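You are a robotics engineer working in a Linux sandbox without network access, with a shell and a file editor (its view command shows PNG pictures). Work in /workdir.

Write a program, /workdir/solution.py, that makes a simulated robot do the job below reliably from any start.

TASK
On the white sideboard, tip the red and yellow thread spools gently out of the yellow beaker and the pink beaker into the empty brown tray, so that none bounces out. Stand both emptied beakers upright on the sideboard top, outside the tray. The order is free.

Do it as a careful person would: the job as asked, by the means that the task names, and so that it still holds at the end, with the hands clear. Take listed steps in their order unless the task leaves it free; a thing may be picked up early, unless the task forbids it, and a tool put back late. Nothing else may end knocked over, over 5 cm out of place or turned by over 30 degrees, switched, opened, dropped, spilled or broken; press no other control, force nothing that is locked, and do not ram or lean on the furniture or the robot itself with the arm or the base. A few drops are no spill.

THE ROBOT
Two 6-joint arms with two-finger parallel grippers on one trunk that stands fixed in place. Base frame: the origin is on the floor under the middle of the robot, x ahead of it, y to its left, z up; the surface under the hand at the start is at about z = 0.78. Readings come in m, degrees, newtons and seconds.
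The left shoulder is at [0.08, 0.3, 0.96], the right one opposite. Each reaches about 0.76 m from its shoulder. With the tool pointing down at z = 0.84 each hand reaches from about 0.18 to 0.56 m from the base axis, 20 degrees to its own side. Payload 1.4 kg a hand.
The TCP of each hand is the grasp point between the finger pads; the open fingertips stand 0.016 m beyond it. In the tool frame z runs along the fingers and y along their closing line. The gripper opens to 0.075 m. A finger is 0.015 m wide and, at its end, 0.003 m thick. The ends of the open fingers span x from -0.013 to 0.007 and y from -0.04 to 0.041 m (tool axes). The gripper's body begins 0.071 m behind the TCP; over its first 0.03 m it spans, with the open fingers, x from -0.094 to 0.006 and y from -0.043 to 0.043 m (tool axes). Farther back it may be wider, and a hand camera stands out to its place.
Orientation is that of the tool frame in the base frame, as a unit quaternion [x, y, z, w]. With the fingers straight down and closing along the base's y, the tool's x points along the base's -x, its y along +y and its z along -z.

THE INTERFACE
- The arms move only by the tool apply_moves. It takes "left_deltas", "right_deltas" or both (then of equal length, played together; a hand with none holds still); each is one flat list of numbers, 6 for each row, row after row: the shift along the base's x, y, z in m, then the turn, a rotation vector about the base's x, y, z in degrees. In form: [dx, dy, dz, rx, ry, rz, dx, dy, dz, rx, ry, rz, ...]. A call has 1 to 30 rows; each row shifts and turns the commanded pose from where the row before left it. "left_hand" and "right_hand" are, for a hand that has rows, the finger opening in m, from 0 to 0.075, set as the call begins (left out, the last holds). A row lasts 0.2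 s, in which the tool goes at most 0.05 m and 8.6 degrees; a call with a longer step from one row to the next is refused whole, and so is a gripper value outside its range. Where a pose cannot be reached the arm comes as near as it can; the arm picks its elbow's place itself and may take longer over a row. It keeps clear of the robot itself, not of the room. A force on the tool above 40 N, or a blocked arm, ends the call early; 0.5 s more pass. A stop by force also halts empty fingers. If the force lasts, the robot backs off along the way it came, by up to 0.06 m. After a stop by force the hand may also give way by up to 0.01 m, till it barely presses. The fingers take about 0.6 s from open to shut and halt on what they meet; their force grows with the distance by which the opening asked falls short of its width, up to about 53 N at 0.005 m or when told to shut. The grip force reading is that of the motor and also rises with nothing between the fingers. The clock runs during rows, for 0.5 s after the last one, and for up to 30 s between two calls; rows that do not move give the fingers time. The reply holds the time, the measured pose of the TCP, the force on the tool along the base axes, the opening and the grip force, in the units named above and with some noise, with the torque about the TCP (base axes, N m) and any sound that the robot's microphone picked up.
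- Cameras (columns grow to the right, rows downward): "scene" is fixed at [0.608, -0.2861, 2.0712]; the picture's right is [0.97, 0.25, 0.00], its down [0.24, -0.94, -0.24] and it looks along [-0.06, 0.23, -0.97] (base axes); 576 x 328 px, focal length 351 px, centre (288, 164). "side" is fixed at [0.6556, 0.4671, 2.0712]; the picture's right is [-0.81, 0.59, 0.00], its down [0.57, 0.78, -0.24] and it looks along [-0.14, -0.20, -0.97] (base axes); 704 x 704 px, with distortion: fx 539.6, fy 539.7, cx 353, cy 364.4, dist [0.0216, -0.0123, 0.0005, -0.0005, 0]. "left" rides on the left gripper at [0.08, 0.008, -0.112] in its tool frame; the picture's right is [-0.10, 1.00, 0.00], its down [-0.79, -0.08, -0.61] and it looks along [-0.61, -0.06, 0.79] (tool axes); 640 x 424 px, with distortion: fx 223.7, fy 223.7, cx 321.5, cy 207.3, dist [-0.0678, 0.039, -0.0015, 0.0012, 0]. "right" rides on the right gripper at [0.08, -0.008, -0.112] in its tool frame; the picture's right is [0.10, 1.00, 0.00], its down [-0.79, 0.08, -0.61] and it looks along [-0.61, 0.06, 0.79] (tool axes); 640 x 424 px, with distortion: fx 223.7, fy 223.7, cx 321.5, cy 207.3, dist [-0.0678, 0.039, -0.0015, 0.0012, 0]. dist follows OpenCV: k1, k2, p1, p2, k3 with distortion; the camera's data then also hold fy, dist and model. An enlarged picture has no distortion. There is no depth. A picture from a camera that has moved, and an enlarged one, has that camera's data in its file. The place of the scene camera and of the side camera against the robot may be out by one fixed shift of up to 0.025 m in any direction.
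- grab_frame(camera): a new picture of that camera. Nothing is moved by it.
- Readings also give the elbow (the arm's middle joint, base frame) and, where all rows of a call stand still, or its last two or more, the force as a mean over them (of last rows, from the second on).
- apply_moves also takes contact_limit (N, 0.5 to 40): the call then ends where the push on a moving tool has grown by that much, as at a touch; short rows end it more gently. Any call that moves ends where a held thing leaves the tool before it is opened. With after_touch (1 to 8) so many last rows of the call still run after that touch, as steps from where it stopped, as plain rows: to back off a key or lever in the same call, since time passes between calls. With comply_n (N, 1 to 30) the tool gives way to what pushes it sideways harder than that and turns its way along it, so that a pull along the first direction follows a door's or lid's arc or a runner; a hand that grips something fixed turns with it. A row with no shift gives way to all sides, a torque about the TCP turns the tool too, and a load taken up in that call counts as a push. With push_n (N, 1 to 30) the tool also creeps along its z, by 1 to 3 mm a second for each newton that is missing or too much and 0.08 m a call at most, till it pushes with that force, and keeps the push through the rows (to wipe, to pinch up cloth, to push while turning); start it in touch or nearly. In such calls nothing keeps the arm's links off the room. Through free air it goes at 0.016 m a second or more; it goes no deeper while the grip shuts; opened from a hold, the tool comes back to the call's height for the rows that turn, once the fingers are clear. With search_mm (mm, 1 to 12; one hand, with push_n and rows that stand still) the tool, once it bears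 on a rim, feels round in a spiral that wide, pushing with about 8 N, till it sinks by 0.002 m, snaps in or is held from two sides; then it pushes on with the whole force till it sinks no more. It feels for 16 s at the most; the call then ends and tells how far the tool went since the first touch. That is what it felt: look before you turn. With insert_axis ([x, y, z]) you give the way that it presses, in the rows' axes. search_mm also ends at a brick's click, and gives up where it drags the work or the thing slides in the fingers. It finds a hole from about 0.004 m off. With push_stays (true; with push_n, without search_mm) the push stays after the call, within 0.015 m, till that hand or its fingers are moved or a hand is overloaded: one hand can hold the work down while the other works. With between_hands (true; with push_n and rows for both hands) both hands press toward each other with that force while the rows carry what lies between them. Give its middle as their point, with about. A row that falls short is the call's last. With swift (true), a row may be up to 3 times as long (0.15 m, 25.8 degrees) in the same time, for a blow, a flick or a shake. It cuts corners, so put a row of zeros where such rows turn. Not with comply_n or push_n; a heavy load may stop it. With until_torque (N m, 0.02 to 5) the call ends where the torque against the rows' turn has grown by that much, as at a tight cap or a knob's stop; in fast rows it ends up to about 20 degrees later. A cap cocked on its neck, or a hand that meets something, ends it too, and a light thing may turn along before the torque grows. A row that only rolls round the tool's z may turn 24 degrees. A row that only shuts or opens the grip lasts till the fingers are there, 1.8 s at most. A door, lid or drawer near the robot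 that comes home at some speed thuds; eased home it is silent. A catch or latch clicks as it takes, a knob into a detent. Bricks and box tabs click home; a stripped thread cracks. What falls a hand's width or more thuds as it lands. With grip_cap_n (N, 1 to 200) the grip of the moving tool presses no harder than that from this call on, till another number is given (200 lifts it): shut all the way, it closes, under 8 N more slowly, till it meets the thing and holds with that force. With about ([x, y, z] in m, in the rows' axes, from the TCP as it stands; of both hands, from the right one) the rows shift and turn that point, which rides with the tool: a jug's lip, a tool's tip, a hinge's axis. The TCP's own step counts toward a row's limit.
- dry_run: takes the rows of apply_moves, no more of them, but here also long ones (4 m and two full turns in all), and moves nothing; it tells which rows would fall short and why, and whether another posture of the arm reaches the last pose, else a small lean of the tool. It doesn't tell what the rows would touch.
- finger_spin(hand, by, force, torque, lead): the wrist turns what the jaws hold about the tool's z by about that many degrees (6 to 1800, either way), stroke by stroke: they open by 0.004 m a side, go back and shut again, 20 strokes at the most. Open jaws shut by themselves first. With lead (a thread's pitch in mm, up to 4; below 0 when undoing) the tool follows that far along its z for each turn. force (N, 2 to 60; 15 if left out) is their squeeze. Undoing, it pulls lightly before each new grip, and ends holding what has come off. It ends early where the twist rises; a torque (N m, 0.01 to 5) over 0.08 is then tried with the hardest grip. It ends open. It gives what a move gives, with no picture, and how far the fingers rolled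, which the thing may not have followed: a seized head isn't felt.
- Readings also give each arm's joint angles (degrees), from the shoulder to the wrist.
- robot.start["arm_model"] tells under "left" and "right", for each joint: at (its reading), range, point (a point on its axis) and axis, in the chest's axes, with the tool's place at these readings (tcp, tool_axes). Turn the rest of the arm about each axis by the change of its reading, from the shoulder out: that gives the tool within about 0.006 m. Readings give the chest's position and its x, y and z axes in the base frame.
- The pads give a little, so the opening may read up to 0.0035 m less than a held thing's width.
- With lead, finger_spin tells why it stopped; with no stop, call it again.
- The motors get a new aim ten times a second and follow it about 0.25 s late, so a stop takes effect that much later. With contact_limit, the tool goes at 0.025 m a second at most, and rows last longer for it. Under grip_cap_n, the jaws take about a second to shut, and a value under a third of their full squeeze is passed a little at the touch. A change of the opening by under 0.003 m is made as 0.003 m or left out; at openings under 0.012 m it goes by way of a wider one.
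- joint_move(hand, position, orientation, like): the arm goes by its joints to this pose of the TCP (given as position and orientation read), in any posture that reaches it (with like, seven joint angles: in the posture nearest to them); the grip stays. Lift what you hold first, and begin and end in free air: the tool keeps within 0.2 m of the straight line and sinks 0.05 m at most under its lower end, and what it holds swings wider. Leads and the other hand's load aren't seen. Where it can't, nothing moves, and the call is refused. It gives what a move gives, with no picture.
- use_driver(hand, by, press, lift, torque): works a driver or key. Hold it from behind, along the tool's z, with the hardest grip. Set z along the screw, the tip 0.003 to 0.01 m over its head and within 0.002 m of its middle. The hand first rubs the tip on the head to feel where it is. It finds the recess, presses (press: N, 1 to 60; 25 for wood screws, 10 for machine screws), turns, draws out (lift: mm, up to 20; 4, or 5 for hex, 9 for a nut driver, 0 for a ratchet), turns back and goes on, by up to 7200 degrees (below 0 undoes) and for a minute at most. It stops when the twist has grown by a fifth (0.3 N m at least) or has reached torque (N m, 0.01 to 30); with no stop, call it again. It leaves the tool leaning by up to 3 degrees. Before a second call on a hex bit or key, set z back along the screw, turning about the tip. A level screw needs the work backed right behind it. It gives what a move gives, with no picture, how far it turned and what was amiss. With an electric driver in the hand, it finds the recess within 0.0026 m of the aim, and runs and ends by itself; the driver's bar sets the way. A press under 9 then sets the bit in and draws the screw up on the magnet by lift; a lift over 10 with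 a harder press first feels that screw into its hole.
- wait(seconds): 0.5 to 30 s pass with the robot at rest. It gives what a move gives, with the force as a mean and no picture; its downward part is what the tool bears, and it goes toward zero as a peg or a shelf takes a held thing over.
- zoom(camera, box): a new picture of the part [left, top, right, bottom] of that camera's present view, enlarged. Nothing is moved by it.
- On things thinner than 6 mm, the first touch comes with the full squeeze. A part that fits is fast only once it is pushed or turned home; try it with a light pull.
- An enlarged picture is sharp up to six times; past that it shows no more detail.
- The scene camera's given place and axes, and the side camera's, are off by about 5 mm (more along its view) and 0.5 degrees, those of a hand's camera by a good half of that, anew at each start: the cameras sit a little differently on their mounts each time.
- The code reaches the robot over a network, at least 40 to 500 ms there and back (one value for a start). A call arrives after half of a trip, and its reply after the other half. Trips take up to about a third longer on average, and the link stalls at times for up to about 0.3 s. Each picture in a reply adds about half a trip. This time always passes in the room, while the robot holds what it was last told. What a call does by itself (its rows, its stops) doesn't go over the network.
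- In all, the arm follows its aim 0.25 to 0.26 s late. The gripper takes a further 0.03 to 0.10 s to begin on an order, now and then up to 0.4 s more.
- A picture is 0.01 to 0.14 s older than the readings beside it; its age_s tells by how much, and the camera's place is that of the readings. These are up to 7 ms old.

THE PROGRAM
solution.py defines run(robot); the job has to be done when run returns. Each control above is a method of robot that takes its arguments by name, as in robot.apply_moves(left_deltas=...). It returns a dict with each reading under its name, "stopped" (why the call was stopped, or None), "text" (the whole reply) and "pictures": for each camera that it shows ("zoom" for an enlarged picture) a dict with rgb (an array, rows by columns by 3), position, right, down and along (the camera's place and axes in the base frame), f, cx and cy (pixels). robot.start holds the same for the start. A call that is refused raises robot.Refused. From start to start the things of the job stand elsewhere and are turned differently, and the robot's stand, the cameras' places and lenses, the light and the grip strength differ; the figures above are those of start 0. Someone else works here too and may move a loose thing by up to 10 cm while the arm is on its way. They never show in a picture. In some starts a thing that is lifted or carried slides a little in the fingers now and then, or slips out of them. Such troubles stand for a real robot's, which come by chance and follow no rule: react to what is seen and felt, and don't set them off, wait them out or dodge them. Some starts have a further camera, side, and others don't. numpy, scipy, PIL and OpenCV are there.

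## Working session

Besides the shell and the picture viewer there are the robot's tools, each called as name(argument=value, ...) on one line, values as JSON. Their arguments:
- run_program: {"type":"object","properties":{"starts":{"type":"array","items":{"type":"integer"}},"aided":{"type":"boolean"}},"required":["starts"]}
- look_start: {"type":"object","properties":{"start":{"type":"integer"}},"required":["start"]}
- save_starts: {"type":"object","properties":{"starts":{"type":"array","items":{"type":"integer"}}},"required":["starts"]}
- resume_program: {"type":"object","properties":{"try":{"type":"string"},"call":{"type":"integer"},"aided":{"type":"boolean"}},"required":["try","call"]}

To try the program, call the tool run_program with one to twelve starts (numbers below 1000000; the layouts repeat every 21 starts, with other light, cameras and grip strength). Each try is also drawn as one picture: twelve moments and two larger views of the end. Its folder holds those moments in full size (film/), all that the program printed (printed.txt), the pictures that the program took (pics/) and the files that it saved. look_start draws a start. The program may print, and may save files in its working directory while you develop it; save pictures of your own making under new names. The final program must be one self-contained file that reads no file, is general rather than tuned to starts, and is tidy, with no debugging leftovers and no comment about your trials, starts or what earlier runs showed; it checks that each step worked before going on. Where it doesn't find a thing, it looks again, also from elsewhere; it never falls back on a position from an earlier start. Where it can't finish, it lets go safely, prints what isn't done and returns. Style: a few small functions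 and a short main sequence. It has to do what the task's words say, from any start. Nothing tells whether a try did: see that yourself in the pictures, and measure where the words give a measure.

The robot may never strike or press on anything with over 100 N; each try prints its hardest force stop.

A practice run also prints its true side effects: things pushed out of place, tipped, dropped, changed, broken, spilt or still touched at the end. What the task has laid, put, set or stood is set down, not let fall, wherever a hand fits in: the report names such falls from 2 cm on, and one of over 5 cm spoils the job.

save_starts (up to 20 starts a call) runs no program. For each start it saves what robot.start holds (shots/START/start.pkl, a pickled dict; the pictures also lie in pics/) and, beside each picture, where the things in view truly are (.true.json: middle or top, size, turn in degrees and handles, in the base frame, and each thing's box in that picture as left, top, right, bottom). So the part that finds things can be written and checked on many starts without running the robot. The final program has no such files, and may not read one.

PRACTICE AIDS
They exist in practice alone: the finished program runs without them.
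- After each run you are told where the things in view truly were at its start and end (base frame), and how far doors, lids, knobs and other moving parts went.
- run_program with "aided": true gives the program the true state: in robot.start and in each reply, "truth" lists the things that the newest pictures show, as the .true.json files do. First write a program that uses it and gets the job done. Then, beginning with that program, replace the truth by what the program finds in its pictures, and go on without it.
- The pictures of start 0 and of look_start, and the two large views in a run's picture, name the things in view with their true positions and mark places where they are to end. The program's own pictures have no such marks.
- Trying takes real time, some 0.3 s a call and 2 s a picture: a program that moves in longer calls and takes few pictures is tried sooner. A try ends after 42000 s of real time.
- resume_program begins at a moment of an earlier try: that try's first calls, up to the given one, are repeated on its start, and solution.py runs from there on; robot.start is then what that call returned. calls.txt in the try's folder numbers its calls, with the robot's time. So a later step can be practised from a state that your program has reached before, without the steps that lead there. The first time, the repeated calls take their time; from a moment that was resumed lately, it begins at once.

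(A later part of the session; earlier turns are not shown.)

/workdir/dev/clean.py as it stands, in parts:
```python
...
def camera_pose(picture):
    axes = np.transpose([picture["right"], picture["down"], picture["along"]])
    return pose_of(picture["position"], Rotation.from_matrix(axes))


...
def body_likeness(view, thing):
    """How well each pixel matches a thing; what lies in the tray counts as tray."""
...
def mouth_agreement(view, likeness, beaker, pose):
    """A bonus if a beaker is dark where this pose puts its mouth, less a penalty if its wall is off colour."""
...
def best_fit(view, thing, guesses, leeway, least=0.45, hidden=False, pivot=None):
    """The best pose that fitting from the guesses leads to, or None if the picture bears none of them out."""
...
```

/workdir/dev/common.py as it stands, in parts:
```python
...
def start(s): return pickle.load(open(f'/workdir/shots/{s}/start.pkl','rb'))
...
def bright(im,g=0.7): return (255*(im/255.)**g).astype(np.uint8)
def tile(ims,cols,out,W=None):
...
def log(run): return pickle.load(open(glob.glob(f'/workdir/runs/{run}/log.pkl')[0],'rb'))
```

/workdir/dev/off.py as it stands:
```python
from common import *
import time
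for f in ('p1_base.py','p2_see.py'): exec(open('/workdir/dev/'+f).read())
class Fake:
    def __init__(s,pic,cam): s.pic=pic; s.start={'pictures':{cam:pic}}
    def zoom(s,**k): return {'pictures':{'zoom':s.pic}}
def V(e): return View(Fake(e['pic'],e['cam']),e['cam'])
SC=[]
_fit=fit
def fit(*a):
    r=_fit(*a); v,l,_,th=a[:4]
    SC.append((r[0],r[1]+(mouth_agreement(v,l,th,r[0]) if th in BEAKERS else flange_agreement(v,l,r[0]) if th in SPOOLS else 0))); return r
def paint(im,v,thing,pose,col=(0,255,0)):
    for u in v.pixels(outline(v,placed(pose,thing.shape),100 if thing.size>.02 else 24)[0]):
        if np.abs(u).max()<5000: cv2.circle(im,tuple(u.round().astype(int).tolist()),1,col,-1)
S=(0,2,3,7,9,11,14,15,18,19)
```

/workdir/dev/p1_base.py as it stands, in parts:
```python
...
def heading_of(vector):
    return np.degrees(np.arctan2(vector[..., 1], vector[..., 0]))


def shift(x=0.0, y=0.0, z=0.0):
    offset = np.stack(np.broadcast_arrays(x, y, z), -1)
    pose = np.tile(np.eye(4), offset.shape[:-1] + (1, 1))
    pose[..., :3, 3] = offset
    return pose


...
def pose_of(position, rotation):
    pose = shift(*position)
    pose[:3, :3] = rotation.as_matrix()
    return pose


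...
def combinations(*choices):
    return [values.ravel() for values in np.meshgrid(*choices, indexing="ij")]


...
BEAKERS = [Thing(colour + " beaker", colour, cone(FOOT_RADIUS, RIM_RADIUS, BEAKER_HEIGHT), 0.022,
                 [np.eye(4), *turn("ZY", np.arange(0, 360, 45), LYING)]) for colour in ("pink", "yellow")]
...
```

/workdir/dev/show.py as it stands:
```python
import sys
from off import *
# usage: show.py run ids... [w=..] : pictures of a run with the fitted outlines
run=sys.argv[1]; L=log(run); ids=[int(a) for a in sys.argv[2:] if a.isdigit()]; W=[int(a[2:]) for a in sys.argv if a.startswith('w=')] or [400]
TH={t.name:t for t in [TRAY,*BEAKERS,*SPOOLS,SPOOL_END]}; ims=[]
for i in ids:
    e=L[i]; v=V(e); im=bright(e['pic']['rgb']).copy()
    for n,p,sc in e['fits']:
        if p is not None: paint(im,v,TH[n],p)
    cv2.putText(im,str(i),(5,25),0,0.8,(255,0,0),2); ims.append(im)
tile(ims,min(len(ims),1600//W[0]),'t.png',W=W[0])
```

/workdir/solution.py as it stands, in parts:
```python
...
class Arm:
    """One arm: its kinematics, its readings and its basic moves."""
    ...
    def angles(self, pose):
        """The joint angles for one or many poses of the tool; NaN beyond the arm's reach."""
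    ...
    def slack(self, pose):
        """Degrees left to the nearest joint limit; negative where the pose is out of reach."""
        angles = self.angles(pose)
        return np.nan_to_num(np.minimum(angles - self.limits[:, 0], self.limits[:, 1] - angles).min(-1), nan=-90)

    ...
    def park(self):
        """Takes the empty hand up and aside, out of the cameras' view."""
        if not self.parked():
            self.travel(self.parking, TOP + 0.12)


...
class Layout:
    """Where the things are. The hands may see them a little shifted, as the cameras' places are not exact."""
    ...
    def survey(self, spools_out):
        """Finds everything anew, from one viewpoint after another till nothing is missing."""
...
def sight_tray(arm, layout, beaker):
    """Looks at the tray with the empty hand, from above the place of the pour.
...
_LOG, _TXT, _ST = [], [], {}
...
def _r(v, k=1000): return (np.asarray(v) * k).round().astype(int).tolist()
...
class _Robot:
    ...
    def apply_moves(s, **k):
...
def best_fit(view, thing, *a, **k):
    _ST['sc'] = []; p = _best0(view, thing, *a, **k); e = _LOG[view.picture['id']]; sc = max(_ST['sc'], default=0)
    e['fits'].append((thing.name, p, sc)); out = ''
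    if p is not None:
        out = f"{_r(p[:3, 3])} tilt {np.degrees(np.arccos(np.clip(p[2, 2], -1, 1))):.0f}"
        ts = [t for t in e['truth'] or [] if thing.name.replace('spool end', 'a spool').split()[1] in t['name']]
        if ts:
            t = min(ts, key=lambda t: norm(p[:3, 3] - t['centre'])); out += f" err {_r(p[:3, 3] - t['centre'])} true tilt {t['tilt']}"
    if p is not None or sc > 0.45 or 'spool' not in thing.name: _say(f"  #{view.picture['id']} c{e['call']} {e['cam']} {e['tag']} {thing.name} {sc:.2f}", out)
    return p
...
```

View /workdir/dev/t.png

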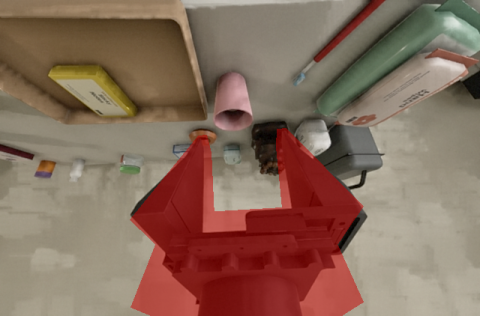

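run_program(starts=[2,5,6,10,13,16,17,20], aided=true)

```text
start 2: the program ran to its end; ended at 216 s after 95 calls; force stops 0; side effects: none; picture: runs/010_start2/film.png
truly, at the start (base frame, m): plastic beaker middle [0.57, -0.3, 0.823], turned 0.0 degrees; catch-all tray middle [0.563, -0.041, 0.8], turned 80.0 degrees; thread spool middle [0.57, -0.3, 0.809], turned 0.0 degrees; sideboard top top [0.702, -0.005, 0.78], turned -90.0 degrees; plastic beaker middle [0.57, 0.2, 0.823], turned 0.0 degrees; thread spool middle [0.57, 0.2, 0.809], turned 0.0 degrees; toothbrush middle [0.501, 0.36, 0.787], turned -30.0 degrees; hand sanitiser bottle middle [0.46, -0.545, 0.83], turned -60.0 degrees; hand wipes pack middle [0.555, 0.47, 0.85], turned -15.0 degrees; baby wipes pack middle [0.555, 0.47, 0.807], turned 160.0 degrees; ballpoint pen middle [0.5, 0.587, 0.784], turned 5.0 degrees; sticky notes pack middle [0.528, 0.005, 0.795], turned 170.0 degrees; baby oil bottle middle [0.65, -0.52, 0.868], turned 0.0 degrees; cotton pads pack middle [0.745, 0.412, 0.825], turned -5.0 degrees; carved money toad middle [0.785, 0.3, 0.845], turned 0.0 degrees; sideboard far door middle [0.453, 0.405, 0.48], turned to 0.0 degrees (shut 0.0, open 100.0)
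truly, at the end (base frame, m): plastic beaker middle [0.582, -0.306, 0.823], turned 0.0 degrees; catch-all tray middle [0.563, -0.041, 0.8], turned 80.0 degrees; thread spool middle [0.514, -0.083, 0.798], turned -134.0 degrees; sideboard top top [0.702, -0.005, 0.78], turned -90.0 degrees; plastic beaker middle [0.575, 0.203, 0.823], turned -4.0 degrees; thread spool middle [0.612, -0.162, 0.798], turned -58.0 degrees; hand sanitiser bottle middle [0.46, -0.545, 0.83], turned -60.0 degrees
truly, parts that move: sideboard far door turns from 0 (shut) to 100 (open) degrees: 0 at the start, 0 to 0 on the way, 0 at the end; sideboard top drawer slides from 0 (shut) to 363 (open) mm: 0 at the start, 0 to 0 on the way, 0 at the end; sideboard near door turns from 0 (shut) to 100 (open) degrees: 0 at the start, 0 to 0 on the way, 0 at the end; sideboard second drawer slides from 0 (shut) to 363 (open) mm: 0 at the start, 0 to 0 on the way, 0 at the end
Done: both spools are in the tray, both beakers stand.

start 5: the program ran to its end; ended at 205 s after 90 calls; force stops 0; side effects: none; picture: runs/010_start5/film.png
truly, at the start (base frame, m): plastic beaker middle [0.52, -0.3, 0.823], turned 0.0 degrees; catch-all tray middle [0.518, -0.083, 0.8], turned -79.0 degrees; thread spool middle [0.52, -0.3, 0.809], turned 0.0 degrees; sideboard top top [0.652, -0.005, 0.78], turned -90.0 degrees; plastic beaker middle [0.52, 0.2, 0.823], turned 0.0 degrees; thread spool middle [0.52, 0.2, 0.809], turned 0.0 degrees; hand sanitiser bottle middle [0.41, -0.545, 0.83], turned -60.0 degrees; toothbrush middle [0.451, 0.36, 0.787], turned -30.0 degrees; hand wipes pack middle [0.505, 0.47, 0.85], turned -15.0 degrees; baby wipes pack middle [0.505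, 0.47, 0.807], turned 160.0 degrees; baby oil bottle middle [0.6, -0.52, 0.868], turned 0.0 degrees; ballpoint pen middle [0.45, 0.587, 0.784], turned 5.0 degrees; cotton pads pack middle [0.695, 0.412, 0.825], turned -5.0 degrees; carved money toad middle [0.735, 0.3, 0.845], turned 0.0 degrees; tape roll middle [0.71, 0.1, 0.792], turned 0.0 degrees; sideboard far door middle [0.403, 0.405, 0.48], turned to 0.0 degrees (shut 0.0, open 100.0)
truly, at the end (base frame, m): plastic beaker middle [0.526, -0.318, 0.823], turned -1.0 degrees; catch-all tray middle [0.518, -0.083, 0.8], turned -79.0 degrees; thread spool middle [0.456, -0.061, 0.798], turned 40.0 degrees; sideboard top top [0.652, -0.005, 0.78], turned -90.0 degrees; plastic beaker middle [0.523, 0.2, 0.823], turned -1.0 degrees; thread spool middle [0.567, 0.042, 0.798], turned -161.0 degrees; hand sanitiser bottle middle [0.41, -0.545, 0.83], turned -60.0 degrees; ballpoint pen middle [0.45, 0.587, 0.784], turned 5.0 degrees; hand wipes pack middle [0.505, 0.47, 0.85], turned -15.0 degrees
truly, parts that move: sideboard far door turns from 0 (shut) to 100 (open) degrees: 0 at the start, 0 to 0 on the way, 0 at the end; sideboard near door turns from 0 (shut) to 100 (open) degrees: 0 at the start, 0 to 0 on the way, 0 at the end; sideboard top drawer slides from 0 (shut) to 363 (open) mm: 0 at the start, 0 to 0 on the way, 0 at the end; sideboard second drawer slides from 0 (shut) to 363 (open) mm: 0 at the start, 0 to 0 on the way, 0 at the end
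Done: both spools are in the tray, both beakers stand.

start 6: the program ran to its end; ended at 204 s after 95 calls; force stops 0; side effects: none; picture: runs/010_start6/film.png
truly, at the start (base frame, m): plastic beaker middle [0.57, -0.3, 0.823], turned 0.0 degrees; catch-all tray middle [0.551, -0.067, 0.8], turned 77.0 degrees; thread spool middle [0.57, -0.3, 0.809], turned 0.0 degrees; sideboard top top [0.702, -0.005, 0.78], turned -90.0 degrees; plastic beaker middle [0.57, 0.2, 0.823], turned 0.0 degrees; thread spool middle [0.57, 0.2, 0.809], turned 0.0 degrees; toothbrush middle [0.501, 0.36, 0.787], turned -30.0 degrees; hand sanitiser bottle middle [0.46, -0.545, 0.83], turned -60.0 degrees; hand wipes pack middle [0.555, 0.47, 0.85], turned -15.0 degrees; baby wipes pack middle [0.555, 0.47, 0.807], turned 160.0 degrees; ballpoint pen middle [0.5, 0.587, 0.784], turned 5.0 degrees; baby oil bottle middle [0.65, -0.52, 0.868], turned 0.0 degrees; sticky notes pack middle [0.519, -0.018, 0.795], turned 167.0 degrees; cotton pads pack middle [0.745, 0.412, 0.825], turned -5.0 degrees; carved money toad middle [0.785, 0.3, 0.845], turned 0.0 degrees; sideboard far door middle [0.453, 0.405, 0.48], turned to 0.0 degrees (shut 0.0, open 100.0)
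truly, at the end (base frame, m): plastic beaker middle [0.575, -0.302, 0.823], turned -1.0 degrees; catch-all tray middle [0.551, -0.067, 0.8], turned 77.0 degrees; thread spool middle [0.522, -0.094, 0.798], turned -140.0 degrees; sideboard top top [0.702, -0.005, 0.78], turned -90.0 degrees; plastic beaker middle [0.574, 0.198, 0.823], turned -5.0 degrees; thread spool middle [0.638, -0.058, 0.798], turned -13.0 degrees; hand sanitiser bottle middle [0.46, -0.545, 0.83], turned -60.0 degrees; ballpoint pen middle [0.5, 0.587, 0.784], turned 5.0 degrees
truly, parts that move: sideboard far door turns from 0 (shut) to 100 (open) degrees: 0 at the start, 0 to 0 on the way, 0 at the end; sideboard top drawer slides from 0 (shut) to 363 (open) mm: 0 at the start, 0 to 0 on the way, 0 at the end; sideboard near door turns from 0 (shut) to 100 (open) degrees: 0 at the start, 0 to 0 on the way, 0 at the end
Done: both spools are in the tray, both beakers stand.

start 10: the program ran to its end; ended at 222 s after 94 calls; force stops 0; side effects: none; picture: runs/010_start10/film.png
truly, at the start (base frame, m): plastic beaker middle [0.52, -0.2, 0.823], turned 0.0 degrees; catch-all tray middle [0.511, 0.023, 0.8], turned -95.0 degrees; thread spool middle [0.52, -0.2, 0.809], turned 0.0 degrees; sideboard top top [0.652, 0.095, 0.78], turned -90.0 degrees; plastic beaker middle [0.52, 0.3, 0.823], turned 0.0 degrees; thread spool middle [0.52, 0.3, 0.809], turned 0.0 degrees; hand sanitiser bottle middle [0.41, -0.445, 0.83], turned -60.0 degrees; toothbrush middle [0.451, 0.46, 0.787], turned -30.0 degrees; baby oil bottle middle [0.6, -0.42, 0.868], turned 0.0 degrees; hand wipes pack middle [0.505, 0.57, 0.85], turned -15.0 degrees; baby wipes pack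 middle [0.505, 0.57, 0.807], turned 160.0 degrees; sticky notes pack middle [0.549, -0.021, 0.795], turned -5.0 degrees; tape roll middle [0.71, 0.2, 0.792], turned 0.0 degrees; carved money toad middle [0.735, 0.4, 0.845], turned 0.0 degrees; card wallet case middle [0.73, -0.42, 0.791], turned 0.0 degrees; cotton pads pack middle [0.695, 0.512, 0.825], turned -5.0 degrees
truly, at the end (base frame, m): plastic beaker middle [0.52, -0.203, 0.823], turned 0.0 degrees; catch-all tray middle [0.511, 0.023, 0.8], turned -95.0 degrees; thread spool middle [0.494, -0.085, 0.798], turned 16.0 degrees; sideboard top top [0.652, 0.095, 0.78], turned -90.0 degrees; plastic beaker middle [0.527, 0.302, 0.823], turned -2.0 degrees; thread spool middle [0.502, 0.075, 0.798], turned 155.0 degrees; hand sanitiser bottle middle [0.41, -0.445, 0.83], turned -60.0 degrees; toothbrush middle [0.451, 0.46, 0.787], turned -30.0 degrees; ballpoint pen middle [0.45, 0.687, 0.784], turned 5.0 degrees; hand wipes pack middle [0.505, 0.57, 0.85], turned -15.0 degrees
truly, parts that move: sideboard near door turns from 0 (shut) to 100 (open) degrees: 0 at the start, 0 to 0 on the way, 0 at the end; sideboard top drawer slides from 0 (shut) to 363 (open) mm: 0 at the start, 0 to 0 on the way, 0 at the end; sideboard second drawer slides from 0 (shut) to 363 (open) mm: 0 at the start, 0 to 0 on the way, 0 at the end
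Done: both spools are in the tray, both beakers stand.

start 13: the program ran to its end; ended at 244 s after 95 calls; force stops 0; side effects: none; picture: runs/010_start13/film.png
truly, at the start (base frame, m): plastic beaker middle [0.52, -0.25, 0.823], turned 0.0 degrees; catch-all tray middle [0.497, 0.037, 0.8], turned -96.0 degrees; thread spool middle [0.52, -0.25, 0.809], turned 0.0 degrees; sideboard top top [0.652, 0.045, 0.78], turned -90.0 degrees; plastic beaker middle [0.52, 0.25, 0.823], turned 0.0 degrees; thread spool middle [0.52, 0.25, 0.809], turned 0.0 degrees; toothbrush middle [0.451, 0.41, 0.787], turned -30.0 degrees; hand sanitiser bottle middle [0.41, -0.495, 0.83], turned -60.0 degrees; hand wipes pack middle [0.505, 0.52, 0.85], turned -15.0 degrees; baby wipes pack middle [0.505, 0.52, 0.807], turned 160.0 degrees; baby oil bottle middle [0.6, -0.47, 0.868], turned 0.0 degrees; sticky notes pack middle [0.534, -0.007, 0.795], turned -6.0 degrees; cotton pads pack middle [0.695, 0.462, 0.825], turned -5.0 degrees; carved money toad middle [0.735, 0.35, 0.845], turned 0.0 degrees; ballpoint pen middle [0.45, 0.637, 0.784], turned 5.0 degrees; tape roll middle [0.71, 0.15, 0.792], turned 0.0 degrees
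truly, at the end (base frame, m): plastic beaker middle [0.526, -0.248, 0.823], turned 8.0 degrees; catch-all tray middle [0.499, 0.045, 0.8], turned -98.0 degrees; thread spool middle [0.444, -0.07, 0.811], turned 147.0 degrees; sideboard top top [0.652, 0.045, 0.78], turned -90.0 degrees; plastic beaker middle [0.528, 0.257, 0.823], turned 0.0 degrees; thread spool middle [0.474, 0.08, 0.798], turned 127.0 degrees; hand sanitiser bottle middle [0.41, -0.495, 0.83], turned -60.0 degrees; ballpoint pen middle [0.45, 0.637, 0.784], turned 5.0 degrees; hand wipes pack middle [0.505, 0.52, 0.85], turned -15.0 degrees; toothbrush middle [0.451, 0.41, 0.787], turned -30.0 degrees
truly, parts that move: sideboard near door turns from 0 (shut) to 100 (open) degrees: 0 at the start, 0 to 0 on the way, 0 at the end; sideboard top drawer slides from 0 (shut) to 363 (open) mm: 0 at the start, 0 to 0 on the way, 0 at the end; sideboard second drawer slides from 0 (shut) to 363 (open) mm: 0 at the start, 0 to 0 on the way, 0 at the end
Done: both spools are in the tray, both beakers stand.

start 16: the program ran to its end; ended at 212 s after 95 calls; force stops 0; side effects: none; picture: runs/010_start16/film.png
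truly, at the start (base frame, m): plastic beaker middle [0.52, -0.3, 0.823], turned 0.0 degrees; catch-all tray middle [0.501, -0.071, 0.8], turned 95.0 degrees; thread spool middle [0.52, -0.3, 0.809], turned 0.0 degrees; sideboard top top [0.652, -0.005, 0.78], turned -90.0 degrees; plastic beaker middle [0.52, 0.2, 0.823], turned 0.0 degrees; thread spool middle [0.52, 0.2, 0.809], turned 0.0 degrees; hand sanitiser bottle middle [0.41, -0.545, 0.83], turned -60.0 degrees; toothbrush middle [0.451, 0.36, 0.787], turned -30.0 degrees; hand wipes pack middle [0.505, 0.47, 0.85], turned -15.0 degrees; baby wipes pack middle [0.505, 0.47, 0.807], turned 160.0 degrees; baby oil bottle middle [0.6, -0.52, 0.868], turned 0.0 degrees; ballpoint pen middle [0.45, 0.587, 0.784], turned 5.0 degrees; cotton pads pack middle [0.695, 0.412, 0.825], turned -5.0 degrees; carved money toad middle [0.735, 0.3, 0.845], turned 0.0 degrees; sticky notes pack middle [0.456, -0.035, 0.795], turned -175.0 degrees; tape roll middle [0.71, 0.1, 0.792], turned 0.0 degrees
truly, at the end (base frame, m): plastic beaker middle [0.529, -0.301, 0.823], turned -1.0 degrees; catch-all tray middle [0.501, -0.071, 0.8], turned 95.0 degrees; thread spool middle [0.454, -0.15, 0.798], turned 70.0 degrees; sideboard top top [0.652, -0.005, 0.78], turned -90.0 degrees; plastic beaker middle [0.522, 0.199, 0.823], turned -10.0 degrees; thread spool middle [0.536, -0.019, 0.798], turned -33.0 degrees; hand sanitiser bottle middle [0.41, -0.545, 0.83], turned -60.0 degrees; ballpoint pen middle [0.45, 0.587, 0.784], turned 5.0 degrees; hand wipes pack middle [0.505, 0.47, 0.85], turned -15.0 degrees; toothbrush middle [0.451, 0.36, 0.787], turned -30.0 degrees; baby wipes pack middle [0.505, 0.47, 0.807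], turned 160.0 degrees
truly, parts that move: sideboard near door turns from 0 (shut) to 100 (open) degrees: 0 at the start, 0 to 0 on the way, 0 at the end; sideboard top drawer slides from 0 (shut) to 363 (open) mm: 0 at the start, 0 to 0 on the way, 0 at the end
Done: both spools are in the tray, both beakers stand.

start 17: the program ran to its end; ended at 214 s after 96 calls; force stops 0; side effects: none; picture: runs/010_start17/film.png
truly, at the start (base frame, m): plastic beaker middle [0.52, -0.25, 0.823], turned 0.0 degrees; catch-all tray middle [0.519, 0.029, 0.8], turned 101.0 degrees; thread spool middle [0.52, -0.25, 0.809], turned 0.0 degrees; sideboard top top [0.652, 0.045, 0.78], turned -90.0 degrees; plastic beaker middle [0.52, 0.25, 0.823], turned 0.0 degrees; thread spool middle [0.52, 0.25, 0.809], turned 0.0 degrees; toothbrush middle [0.451, 0.41, 0.787], turned -30.0 degrees; hand sanitiser bottle middle [0.41, -0.495, 0.83], turned -60.0 degrees; hand wipes pack middle [0.505, 0.52, 0.85], turned -15.0 degrees; baby wipes pack middle [0.505, 0.52, 0.807], turned 160.0 degrees; sticky notes pack middle [0.47, 0.06, 0.795], turned -169.0 degrees; baby oil bottle middle [0.6, -0.47, 0.868], turned 0.0 degrees; cotton pads pack middle [0.695, 0.462, 0.825], turned -5.0 degrees; carved money toad middle [0.735, 0.35, 0.845], turned 0.0 degrees; ballpoint pen middle [0.45, 0.637, 0.784], turned 5.0 degrees; tape roll middle [0.71, 0.15, 0.792], turned 0.0 degrees
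truly, at the end (base frame, m): plastic beaker middle [0.535, -0.248, 0.823], turned 9.0 degrees; catch-all tray middle [0.519, 0.029, 0.8], turned 101.0 degrees; thread spool middle [0.454, -0.009, 0.798], turned -134.0 degrees; sideboard top top [0.652, 0.045, 0.78], turned -90.0 degrees; plastic beaker middle [0.529, 0.259, 0.823], turned -2.0 degrees; thread spool middle [0.592, 0.006, 0.798], turned 163.0 degrees; hand sanitiser bottle middle [0.41, -0.495, 0.83], turned -60.0 degrees; ballpoint pen middle [0.45, 0.637, 0.784], turned 5.0 degrees; hand wipes pack middle [0.505, 0.52, 0.85], turned -15.0 degrees; toothbrush middle [0.451, 0.41, 0.787], turned -30.0 degrees; baby wipes pack middle [0.505, 0.52, 0.807], turned 160.0 degrees
truly, parts that move: sideboard near door turns from 0 (shut) to 100 (open) degrees: 0 at the start, 0 to 0 on the way, 0 at the end; sideboard top drawer slides from 0 (shut) to 363 (open) mm: 0 at the start, 0 to 0 on the way, 0 at the end; sideboard second drawer slides from 0 (shut) to 363 (open) mm: 0 at the start, 0 to 0 on the way, 0 at the end
Done: both spools are in the tray, both beakers stand.

start 20: the program ran to its end; ended at 517 s after 214 calls; force stops 0; side effects: none; picture: runs/010_start20/film.png
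truly, at the start (base frame, m): plastic beaker middle [0.52, -0.25, 0.823], turned 0.0 degrees; catch-all tray middle [0.504, -0.06, 0.8], turned 2.0 degrees; thread spool middle [0.52, -0.25, 0.809], turned 0.0 degrees; sideboard top top [0.652, 0.045, 0.78], turned -90.0 degrees; plastic beaker middle [0.52, 0.25, 0.823], turned 0.0 degrees; toothbrush middle [0.451, 0.41, 0.787], turned -30.0 degrees; hand sanitiser bottle middle [0.41, -0.495, 0.83], turned -60.0 degrees; hand wipes pack middle [0.505, 0.52, 0.85], turned -15.0 degrees; baby wipes pack middle [0.505, 0.52, 0.807], turned 160.0 degrees; baby oil bottle middle [0.6, -0.47, 0.868], turned 0.0 degrees; sticky notes pack middle [0.542, -0.017, 0.795], turned 92.0 degrees; cotton pads pack middle [0.695, 0.462, 0.825], turned -5.0 degrees; carved money toad middle [0.735, 0.35, 0.845], turned 0.0 degrees; ballpoint pen middle [0.45, 0.637, 0.784], turned 5.0 degrees; tape roll middle [0.71, 0.15, 0.792], turned 0.0 degrees; card wallet case middle [0.73, -0.47, 0.791], turned 0.0 degrees
truly, at the end (base frame, m): plastic beaker middle [0.544, -0.248, 0.823], turned 4.0 degrees; catch-all tray middle [0.504, -0.061, 0.8], turned 3.0 degrees; thread spool middle [0.39, -0.03, 0.798], turned 83.0 degrees; sideboard top top [0.652, 0.045, 0.78], turned -90.0 degrees; plastic beaker middle [0.52, 0.25, 0.823], turned 0.0 degrees; hand sanitiser bottle middle [0.41, -0.495, 0.83], turned -60.0 degrees; ballpoint pen middle [0.45, 0.637, 0.784], turned 5.0 degrees; toothbrush middle [0.451, 0.41, 0.787], turned -30.0 degrees; hand wipes pack middle [0.505, 0.52, 0.85], turned -15.0 degrees; baby wipes pack middle [0.505, 0.52, 0.807], turned 160.0 degrees
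truly, parts that move: sideboard near door turns from 0 (shut) to 100 (open) degrees: 0 at the start, 0 to 0 on the way, 0 at the end; sideboard top drawer slides from 0 (shut) to 363 (open) mm: 0 at the start, 0 to 0 on the way, 0 at the end
the tray is no longer where it was
the pink beaker has moved as the hand came near
the tray is no longer where it was
the pink beaker has moved as the hand came near
the tray is no longer where it was
the pink beaker has moved as the hand came near
Not done: the yellow spool was not seen in the tray
```

```bash
cd /workdir && python3 dev/brief.py 010
```

```text
2 eP eY | out111@52 off[-3,-3,-8] lag5 ; out103@21 off[0,-11,-6] lag5 | low 17,12 tray 0.61,0.86 ck 0.60 
5 eP eY | out119@49 off[-4,-1,-3] lag6 ; out113@31 off[-3,-1,-6] lag3 | low 14,15 tray 0.86,0.93 ck 0.29 
6 eP eY | out113@50 off[9,0,-4] lag6 ; out112@31 off[7,-1,7] lag7 | low 14,12 tray 0.61,0.88 ck 0.59 
10 eP eY | out113@37 off[-10,-10,6] lag3 ; out113@43 off[2,1,-4] lag4 | low 13,14 tray 1.00,0.99 ck 0.26 
13 eP eY | out112@51 off[-11,-2,1] lag2 ; out114@46 off[-1,2,0] lag5 | low 14,15 tray 0.77,0.98 ck 0.66 
     MOVED call 80 catch-all tray [1, 4, 0]
16 eP eY | out113@53 off[16,-3,5] lag2 ; out112@26 off[17,2,13] lag8 | low 14,13 tray 0.68,0.87 ck 0.56 
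17 eP eY | out112@41 off[-3,2,18] lag8 ; out111@37 off[-8,-8,-1] lag10 | low 14,8 tray 0.80,0.87 ck 0.64 
20 eP eP eP eP eP eP eY eY eY | out114@44 off[15,-1,0] lag4 ; out95@38 off[15,-3,-2] lag6 ; out98@41 off[14,-5,-5] lag4 | low 15,16,16 tray 0.58,0.97,0.51,0.96,0.50,0.96,0.81,0.77,0.79 ck 0.71 
     TROUBLE in empty the tray is no longer where it was
     TROUBLE in empty the pink beaker has moved as the hand came near
     TROUBLE in empty the tray is no longer where it was
     TROUBLE in empty the pink beaker has moved as the hand came near
     TROUBLE in empty the tray is no longer where it was
     TROUBLE in empty the pink beaker has moved as the hand came near
```

```bash
cd /workdir && sed -n 1,24p runs/010_start20/log.txt | cut -c1-130 | sed 's/look\///; s/true tilt/tt/'; cd dev; python3 show.py 010_start20 0 2 5 6 7 8 w=530
```

```text
  #0 c3 scene fixed_views/all_views brown tray 0.72 [495, -84, 800] tilt 0 err [-9, -24, 0] tt 0
  #1 c4 scene tray_in/note_things brown tray 0.55 [495, -79, 804] tilt 0 err [-9, -19, 4] tt 0
  #0 c3 scene fixed_views/all_views pink beaker 1.14 [512, 236, 823] tilt 0 err [-8, -14, 0] tt 0
  #0 c3 scene fixed_views/all_views yellow beaker 1.13 [510, -280, 822] tilt 0 err [-10, -30, -1] tt 0
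empty pink beaker c 4
sight_tray pink beaker c 4
  plan at [377, -162] head 50 lip [40, 38, 41, 52, 62, 72, 83] slack 11
  #2 c7 left sight_tray brown tray 0.58 
  TROUBLE in sight_tray the tray is no longer where it was
  TROUBLE in empty the tray is no longer where it was
let_go c 7
let_go c 9
  #3 c10 scene fixed_views/all_views brown tray 0.73 [496, -84, 800] tilt 0 err [-8, -24, 0] tt 0
  #4 c11 scene tray_in/note_things brown tray 0.59 [495, -79, 805] tilt 0 err [-9, -19, 5] tt 0
  #3 c10 scene fixed_views/all_views pink beaker 1.13 [512, 237, 824] tilt 0 err [-8, -13, 1] tt 0
  #3 c10 scene fixed_views/all_views yellow beaker 1.14 [510, -279, 823] tilt 0 err [-10, -29, 0] tt 0
empty pink beaker c 11
sight_tray pink beaker c 11
  plan at [472, -84] head -150 lip [30, 40, 50, 61, 71, 81, 92] slack 10
  #5 c14 left sight_tray brown tray 0.97 [508, -69, 805] tilt 1 err [4, -9, 5] tt 0
  plan at [472, -96] head -150 lip [30, 40, 50, 61, 71, 81, 92] slack 2
  #6 c16 left examine pink beaker 1.06 [519, 251, 828] tilt 1 err [-1, 1, 5] tt 0
take pink beaker c 16
  #7 c18 left take pink beaker 0.79 [518, 251, 826] tilt 1 err [-2, 1, 3] tt 0
```

View /workdir/dev/t.png

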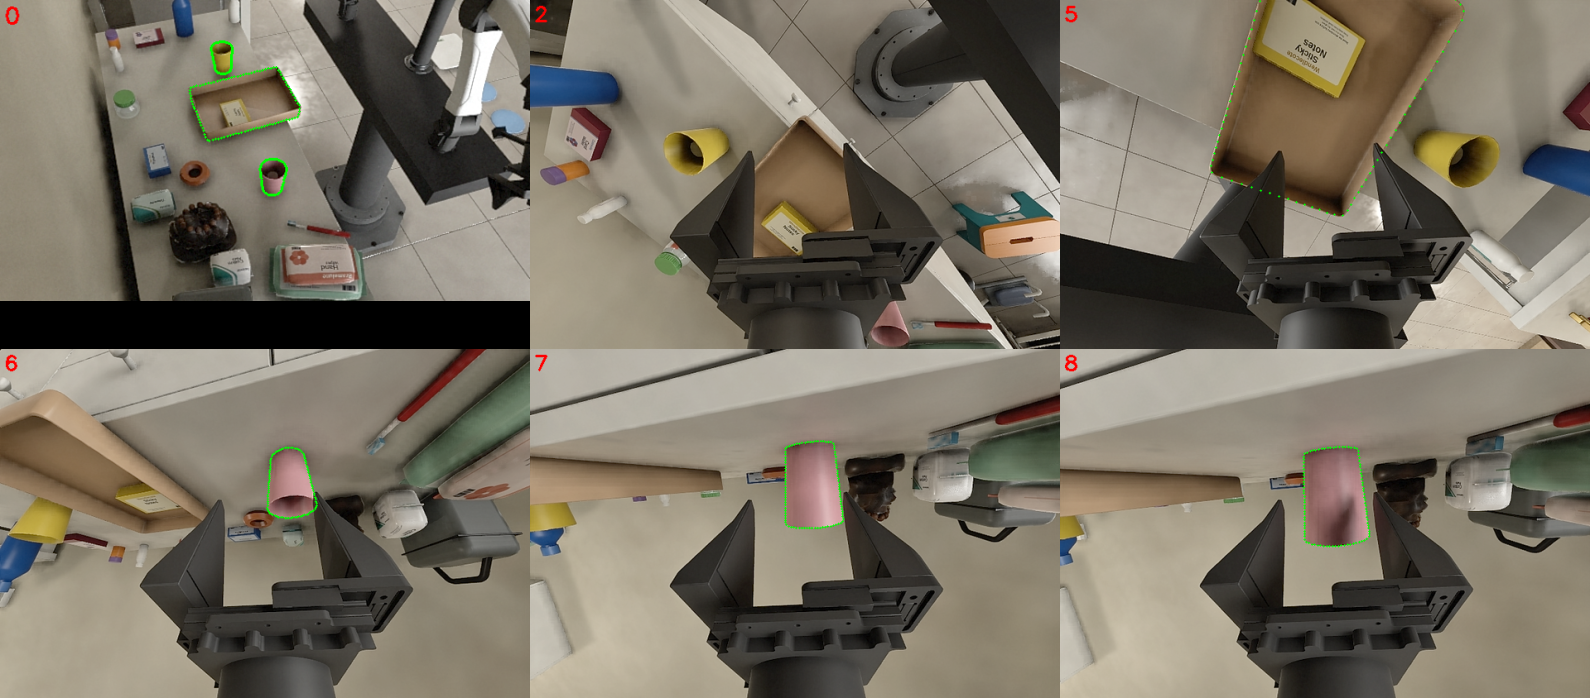

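```bash
cd /workdir && sed -n 25,31p runs/010_start20/log.txt | cut -c1-130 | sed 's/look\///; s/true tilt/tt/'; cd dev; cat > t5.py <<'E'
from off import *
L=log('010_start20'); e=L[9]; v=V(e); th=BEAKERS[0]; last=L[8]['fits'][0][1]
SC.clear(); best_fit(v,th,shift(*combinations([0,-0.012,0.012],[0,-0.012,0.012]))@last,(0.01,0.01,0.01,4,4,4))
print([round(float(s),2) for _,s in SC]); p=max(SC,key=lambda x:x[1])[0]
lk=body_likeness(v,th); print(_fit(v,lk,np.ones_like(lk),th,last,(0.01,0.01,0.01,4,4,4),None)[1],mouth_agreement(v,lk,th,p))
im=bright(e['pic']['rgb']).copy(); paint(im,v,th,p)
tile([im[40:330,180:470],(lk*255).astype(np.uint8)[40:330,180:470]],2,'t.png',W=580)
E
python3 t5.py
```

```text
  glide -6,-13,-44 -2,-4,-33
  #8 c21 left take pink beaker 0.73 [519, 251, 826] tilt 2 err [-1, 1, 3] tt 0
  glide 1,-1,-27
  #9 c23 left take pink beaker 0.26 
  TROUBLE in take the pink beaker has moved as the hand came near
  TROUBLE in empty the pink beaker has moved as the hand came near
let_go c 23
[0.25, 0.25, 0.25, 0.25, 0.26, 0.26, 0.24, 0.23, 0.25]Traceback (most recent call last):
  File "/workdir/dev/t5.py", line 5, in <module>
    lk=body_likeness(v,th); print(_fit(v,lk,np.ones_like(lk),th,last,(0.01,0.01,0.01,4,4,4),None)[1],mouth_agreement(v,lk,th,p))
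                                  ^^^^
NameError: name '_fit' is not defined. Did you mean: 'fit'?
```

View /workdir/dev/t.png

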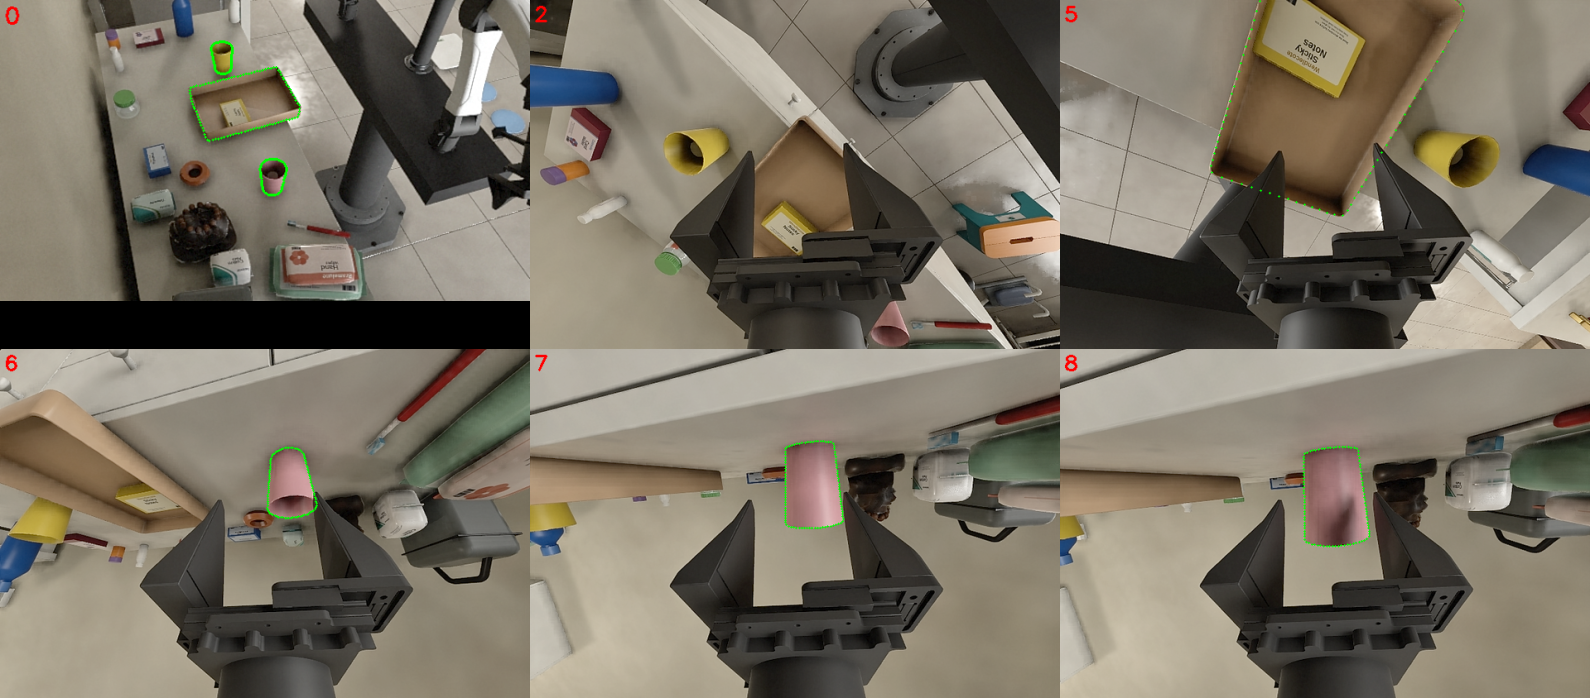

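```bash
cd /workdir && grep "glide\|^take" runs/010_start20/log.txt | head -20; sed -n 12,24p runs/010_start20/calls.txt | cut -c1-260; cd dev; sed -i 's/print(_fit(v.*None)\[1\],/print(/' t5.py; python3 t5.py; python3 - <<'E'
from off import *
L=log('010_start20'); st=start(20)
mount=inv(pose_of(st['left_position'],Rotation.from_quat(st['left_orientation'])))@camera_pose(st['pictures']['left'])
for i in (2,5,6,7,8,9):
    p=camera_pose(L[i]['pic'])@inv(mount); print(i,p[:3,3].round(3),'head',heading_of(p[:3,2]).round(),'pitch',np.degrees(np.arcsin(-p[2,2])).round(),'roll',np.degrees(np.arcsin(p[2,1])).round())
E
```

```text
take pink beaker c 16
  glide -6,-13,-44 -2,-4,-33
  glide 1,-1,-27
take pink beaker c 39
  glide -5,-13,-43 -2,-4,-32
  glide 3,0,-24
take pink beaker c 62
  glide -5,-13,-42 0,-4,-31
  glide 0,0,-26
take yellow beaker c 78
  glide -3,0,-1 0,0,1
  glide 0,1,1
  glide 3,1,4
  glide 0,0,2 2,1,2 0,0,0
  glide 0,0,3 1,0,2
take yellow beaker c 125
  glide -2,0,1 -2,0,-1
  glide 0,2,3
  glide 3,0,3
  glide -1,1,4 -2,-1,-10 -1,0,-3
12 38.5 s apply_moves
13 44.2 s apply_moves
14 44.3 s zoom
15 50.8 s apply_moves
16 50.9 s zoom
17 56.0 s apply_moves
18 56.1 s zoom
19 58.0 s apply_moves
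20 59.4 s apply_moves
21 59.5 s zoom
22 61.7 s apply_moves
23 61.8 s zoom
24 63.9 s apply_moves
[0.25, 0.25, 0.25, 0.25, 0.26, 0.26, 0.24, 0.23, 0.25]
-0.23173049986362457
2 [ 0.356 -0.14   0.968] head -99.0 pitch 71.0 roll -10.0
5 [ 0.455 -0.075  0.926] head -1.0 pitch 71.0 roll 10.0
6 [0.412 0.238 0.925] head -8.0 pitch 61.0 roll 0.0
7 [0.438 0.249 0.844] head -10.0 pitch 26.0 roll 1.0
8 [0.468 0.255 0.835] head -9.0 pitch 26.0 roll 1.0
9 [0.521 0.249 0.816] head -10.0 pitch 25.0 roll 1.0
```

View /workdir/dev/t.png

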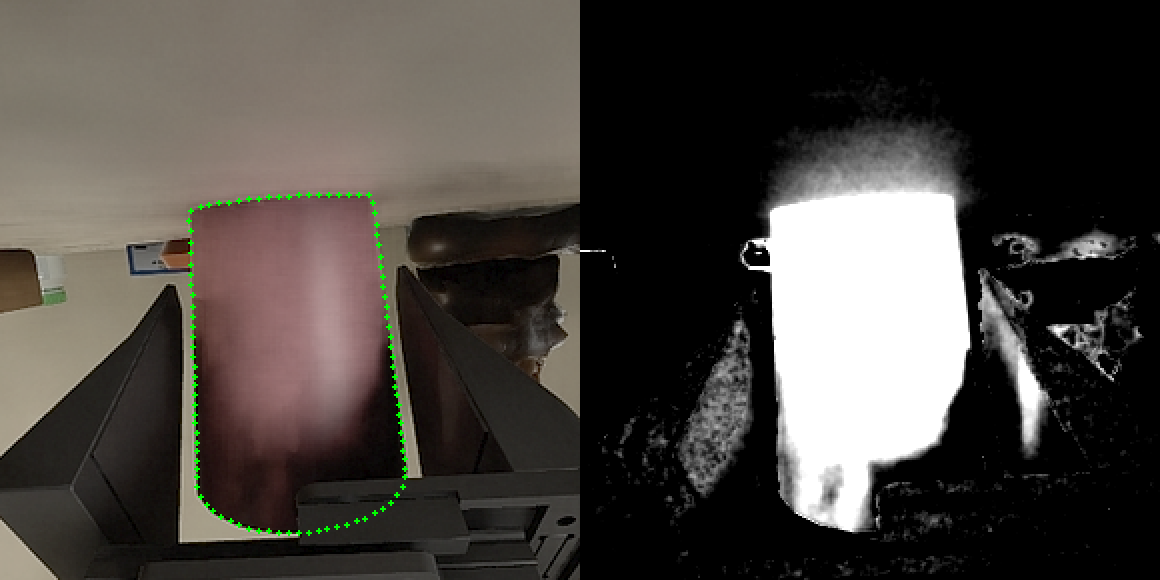

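```bash
cd /workdir/dev && cp ../solution.py /tmp/keep.py && cat >> ../solution.py <<'E'

def run(robot):
    _ST['robot'] = r = _Robot(robot)
    arms = [Arm(r, side) for side in ("left", "right")]
    layout = Layout(r, arms); layout.survey(0); arm = arms[0]
    f0 = robot.apply_moves
    def am(**k):
        x = _Robot.apply_moves(r, **k); print('CALL', len(k['left_deltas']) // 6, x['text'][:330].replace('\n', ' | '), x['left_joint angles'], [k for k in x if 'left' not in k and 'right' not in k]); return x
    r.apply_moves = am
    try: sight_tray(arm, layout, BEAKERS[0])
    except Trouble as e: print(e)
    print(_r((arm.pose - arm.command)[:3, 3]), arm.angles(arm.command).round(), arm.limits.round().tolist())
    arm.park()
    print(_r((arm.pose - arm.command)[:3, 3]))
E
```

```text
(no output)
```

run_program(starts=[20], aided=true)

```text
start 20: the program ran to its end; ended at 32 s after 9 calls; force stops 0; side effects: none; picture: runs/011_start20/film.png
truly, at the start (base frame, m): plastic beaker middle [0.52, -0.25, 0.823], turned 0.0 degrees; catch-all tray middle [0.504, -0.06, 0.8], turned 2.0 degrees; thread spool middle [0.52, -0.25, 0.809], turned 0.0 degrees; sideboard top top [0.652, 0.045, 0.78], turned -90.0 degrees; plastic beaker middle [0.52, 0.25, 0.823], turned 0.0 degrees; toothbrush middle [0.451, 0.41, 0.787], turned -30.0 degrees; hand sanitiser bottle middle [0.41, -0.495, 0.83], turned -60.0 degrees; hand wipes pack middle [0.505, 0.52, 0.85], turned -15.0 degrees; baby wipes pack middle [0.505, 0.52, 0.807], turned 160.0 degrees; baby oil bottle middle [0.6, -0.47, 0.868], turned 0.0 degrees; sticky notes pack middle [0.542, -0.017, 0.795], turned 92.0 degrees; cotton pads pack middle [0.695, 0.462, 0.825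], turned -5.0 degrees; carved money toad middle [0.735, 0.35, 0.845], turned 0.0 degrees; ballpoint pen middle [0.45, 0.637, 0.784], turned 5.0 degrees; tape roll middle [0.71, 0.15, 0.792], turned 0.0 degrees; card wallet case middle [0.73, -0.47, 0.791], turned 0.0 degrees
truly, at the end (base frame, m): plastic beaker middle [0.52, -0.25, 0.823], turned 0.0 degrees; catch-all tray middle [0.504, -0.06, 0.8], turned 2.0 degrees; thread spool middle [0.52, -0.25, 0.809], turned 0.0 degrees; sideboard top top [0.652, 0.045, 0.78], turned -90.0 degrees; plastic beaker middle [0.52, 0.25, 0.823], turned 0.0 degrees; hand sanitiser bottle middle [0.41, -0.495, 0.83], turned -60.0 degrees; ballpoint pen middle [0.45, 0.637, 0.784], turned 5.0 degrees; hand wipes pack middle [0.505, 0.52, 0.85], turned -15.0 degrees; toothbrush middle [0.451, 0.41, 0.787], turned -30.0 degrees; baby wipes pack middle [0.505, 0.52, 0.807], turned 160.0 degrees
truly, parts that move: sideboard near door turns from 0 (shut) to 100 (open) degrees: 0 at the start, 0 to 0 on the way, 0 at the end; sideboard top drawer slides from 0 (shut) to 363 (open) mm: 0 at the start, 0 to 0 on the way, 0 at the end
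CALL 30 clock: 19.0 | left_position: [0.462, 0.0036, 0.9985] | left_orientation: [-0.427, 0.888, -0.169, -0.009] | left_force: [-10.0, 5.5, -4.8] | left_moment: [0.04, -0.11, 0.0] | left_width: 0.075 | left_gripper_force: 0.0 | left_joint angles: [27.4, 42.0, 0.0, 47.1, 75.7, 77.6, 80.3] | left_elbow: [0.2351, 0.209, 1.1559] | right_position: [0.1087, -0 [27.4, 42.0, 0.0, 47.1, 75.7, 77.6, 80.3] ['stopped', 'text', 'clock', 'chest position', 'chest axes', 'truth', 'pictures']
CALL 11 clock: 21.8 | left_position: [0.3566, -0.1389, 0.9655] | left_orientation: [-0.39, 0.906, -0.137, -0.088] | left_force: [-3.5, 5.2, -2.9] | left_mean force: [-4.17, 4.71, -1.9] | left_moment: [-0.02, -0.06, -0.02] | left_width: 0.075 | left_gripper_force: 0.1 | left_joint angles: [46.8, 52.9, 0.0, 35.9, 79.6, 75.3, 94.8] | left_elbow: [0.2179, 0. [46.8, 52.9, 0.0, 35.9, 79.6, 75.3, 94.8] ['stopped', 'text', 'clock', 'chest position', 'chest axes', 'truth', 'pictures']
the tray is no longer where it was
[0, 4, 1] [-47. -35.  19.  95. -15. -95.] [[-173.0, 148.0], [-178.0, 28.0], [10.0, 161.0], [-74.0, 102.0], [-88.0, 88.0], [-118.0, 118.0]]
CALL 30 clock: 28.7 | left_position: [0.3499, 0.5037, 1.0287] | left_orientation: [-0.552, 0.799, -0.017, 0.237] | left_force: [2.8, 2.2, 2.9] | left_moment: [-0.07, 0.02, 0.01] | left_width: 0.075 | left_gripper_force: 0.0 | left_joint angles: [-40.8, 1.8, 0.0, 94.2, 56.9, 85.3, 29.6] | left_elbow: [0.081, 0.318, 1.2241] | right_position: [0.1085, -0.56 [-40.8, 1.8, 0.0, 94.2, 56.9, 85.3, 29.6] ['stopped', 'text', 'clock', 'chest position', 'chest axes', 'truth', 'pictures']
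CALL 11 clock: 31.5 | left_position: [0.1085, 0.5654, 1.0004] | left_orientation: [-0.613, 0.732, 0.188, 0.23] | left_force: [1.5, 1.8, 1.1] | left_mean force: [0.7, 1.74, 1.9] | left_moment: [-0.04, -0.02, 0.05] | left_width: 0.075 | left_gripper_force: 0.0 | left_joint angles: [-80.0, -22.7, 0.0, 121.9, 46.2, 89.5, 0.1] | left_elbow: [0.0459, 0.2199, 1 [-80.0, -22.7, 0.0, 121.9, 46.2, 89.5, 0.1] ['stopped', 'text', 'clock', 'chest position', 'chest axes', 'truth', 'pictures']
[2, -1, 0]
```

```bash
cd /workdir/dev && cp /tmp/keep.py ../solution.py && cat >> ../solution.py <<'E'

_lc = lane_costs
def lane_costs(layout, beaker, lips, headings): return _lc(layout, beaker, lips, headings) + (headings != 210)
def run(robot):
    _ST['robot'] = r = _Robot(robot)
    arms = [Arm(r, side) for side in ("left", "right")]
    layout = Layout(r, arms); layout.survey(0); arm = arms[0]
    def am(**k):
        x = _Robot.apply_moves(r, **k); print('CALL', len(k['left_deltas']) // 6, [l for l in x['text'].split('\n') if not l.startswith(('left_', 'right_', 'chest', 'clock'))], x['left_joint angles']); return x
    r.apply_moves = am
    f0 = arm.follow
    def fo(poses, *a, **k):
        if len(poses): print('slack', arm.slack(np.array(poses)).round().tolist())
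        f0(poses, *a, **k); print('lag', _r((arm.pose - arm.command)[:3, 3]), arm.angles(arm.command).round())
    arm.follow = fo
    try: sight_tray(arm, layout, BEAKERS[0])
    except Trouble as e: print(e)
    arm.park()
E
```

```text
(no output)
```

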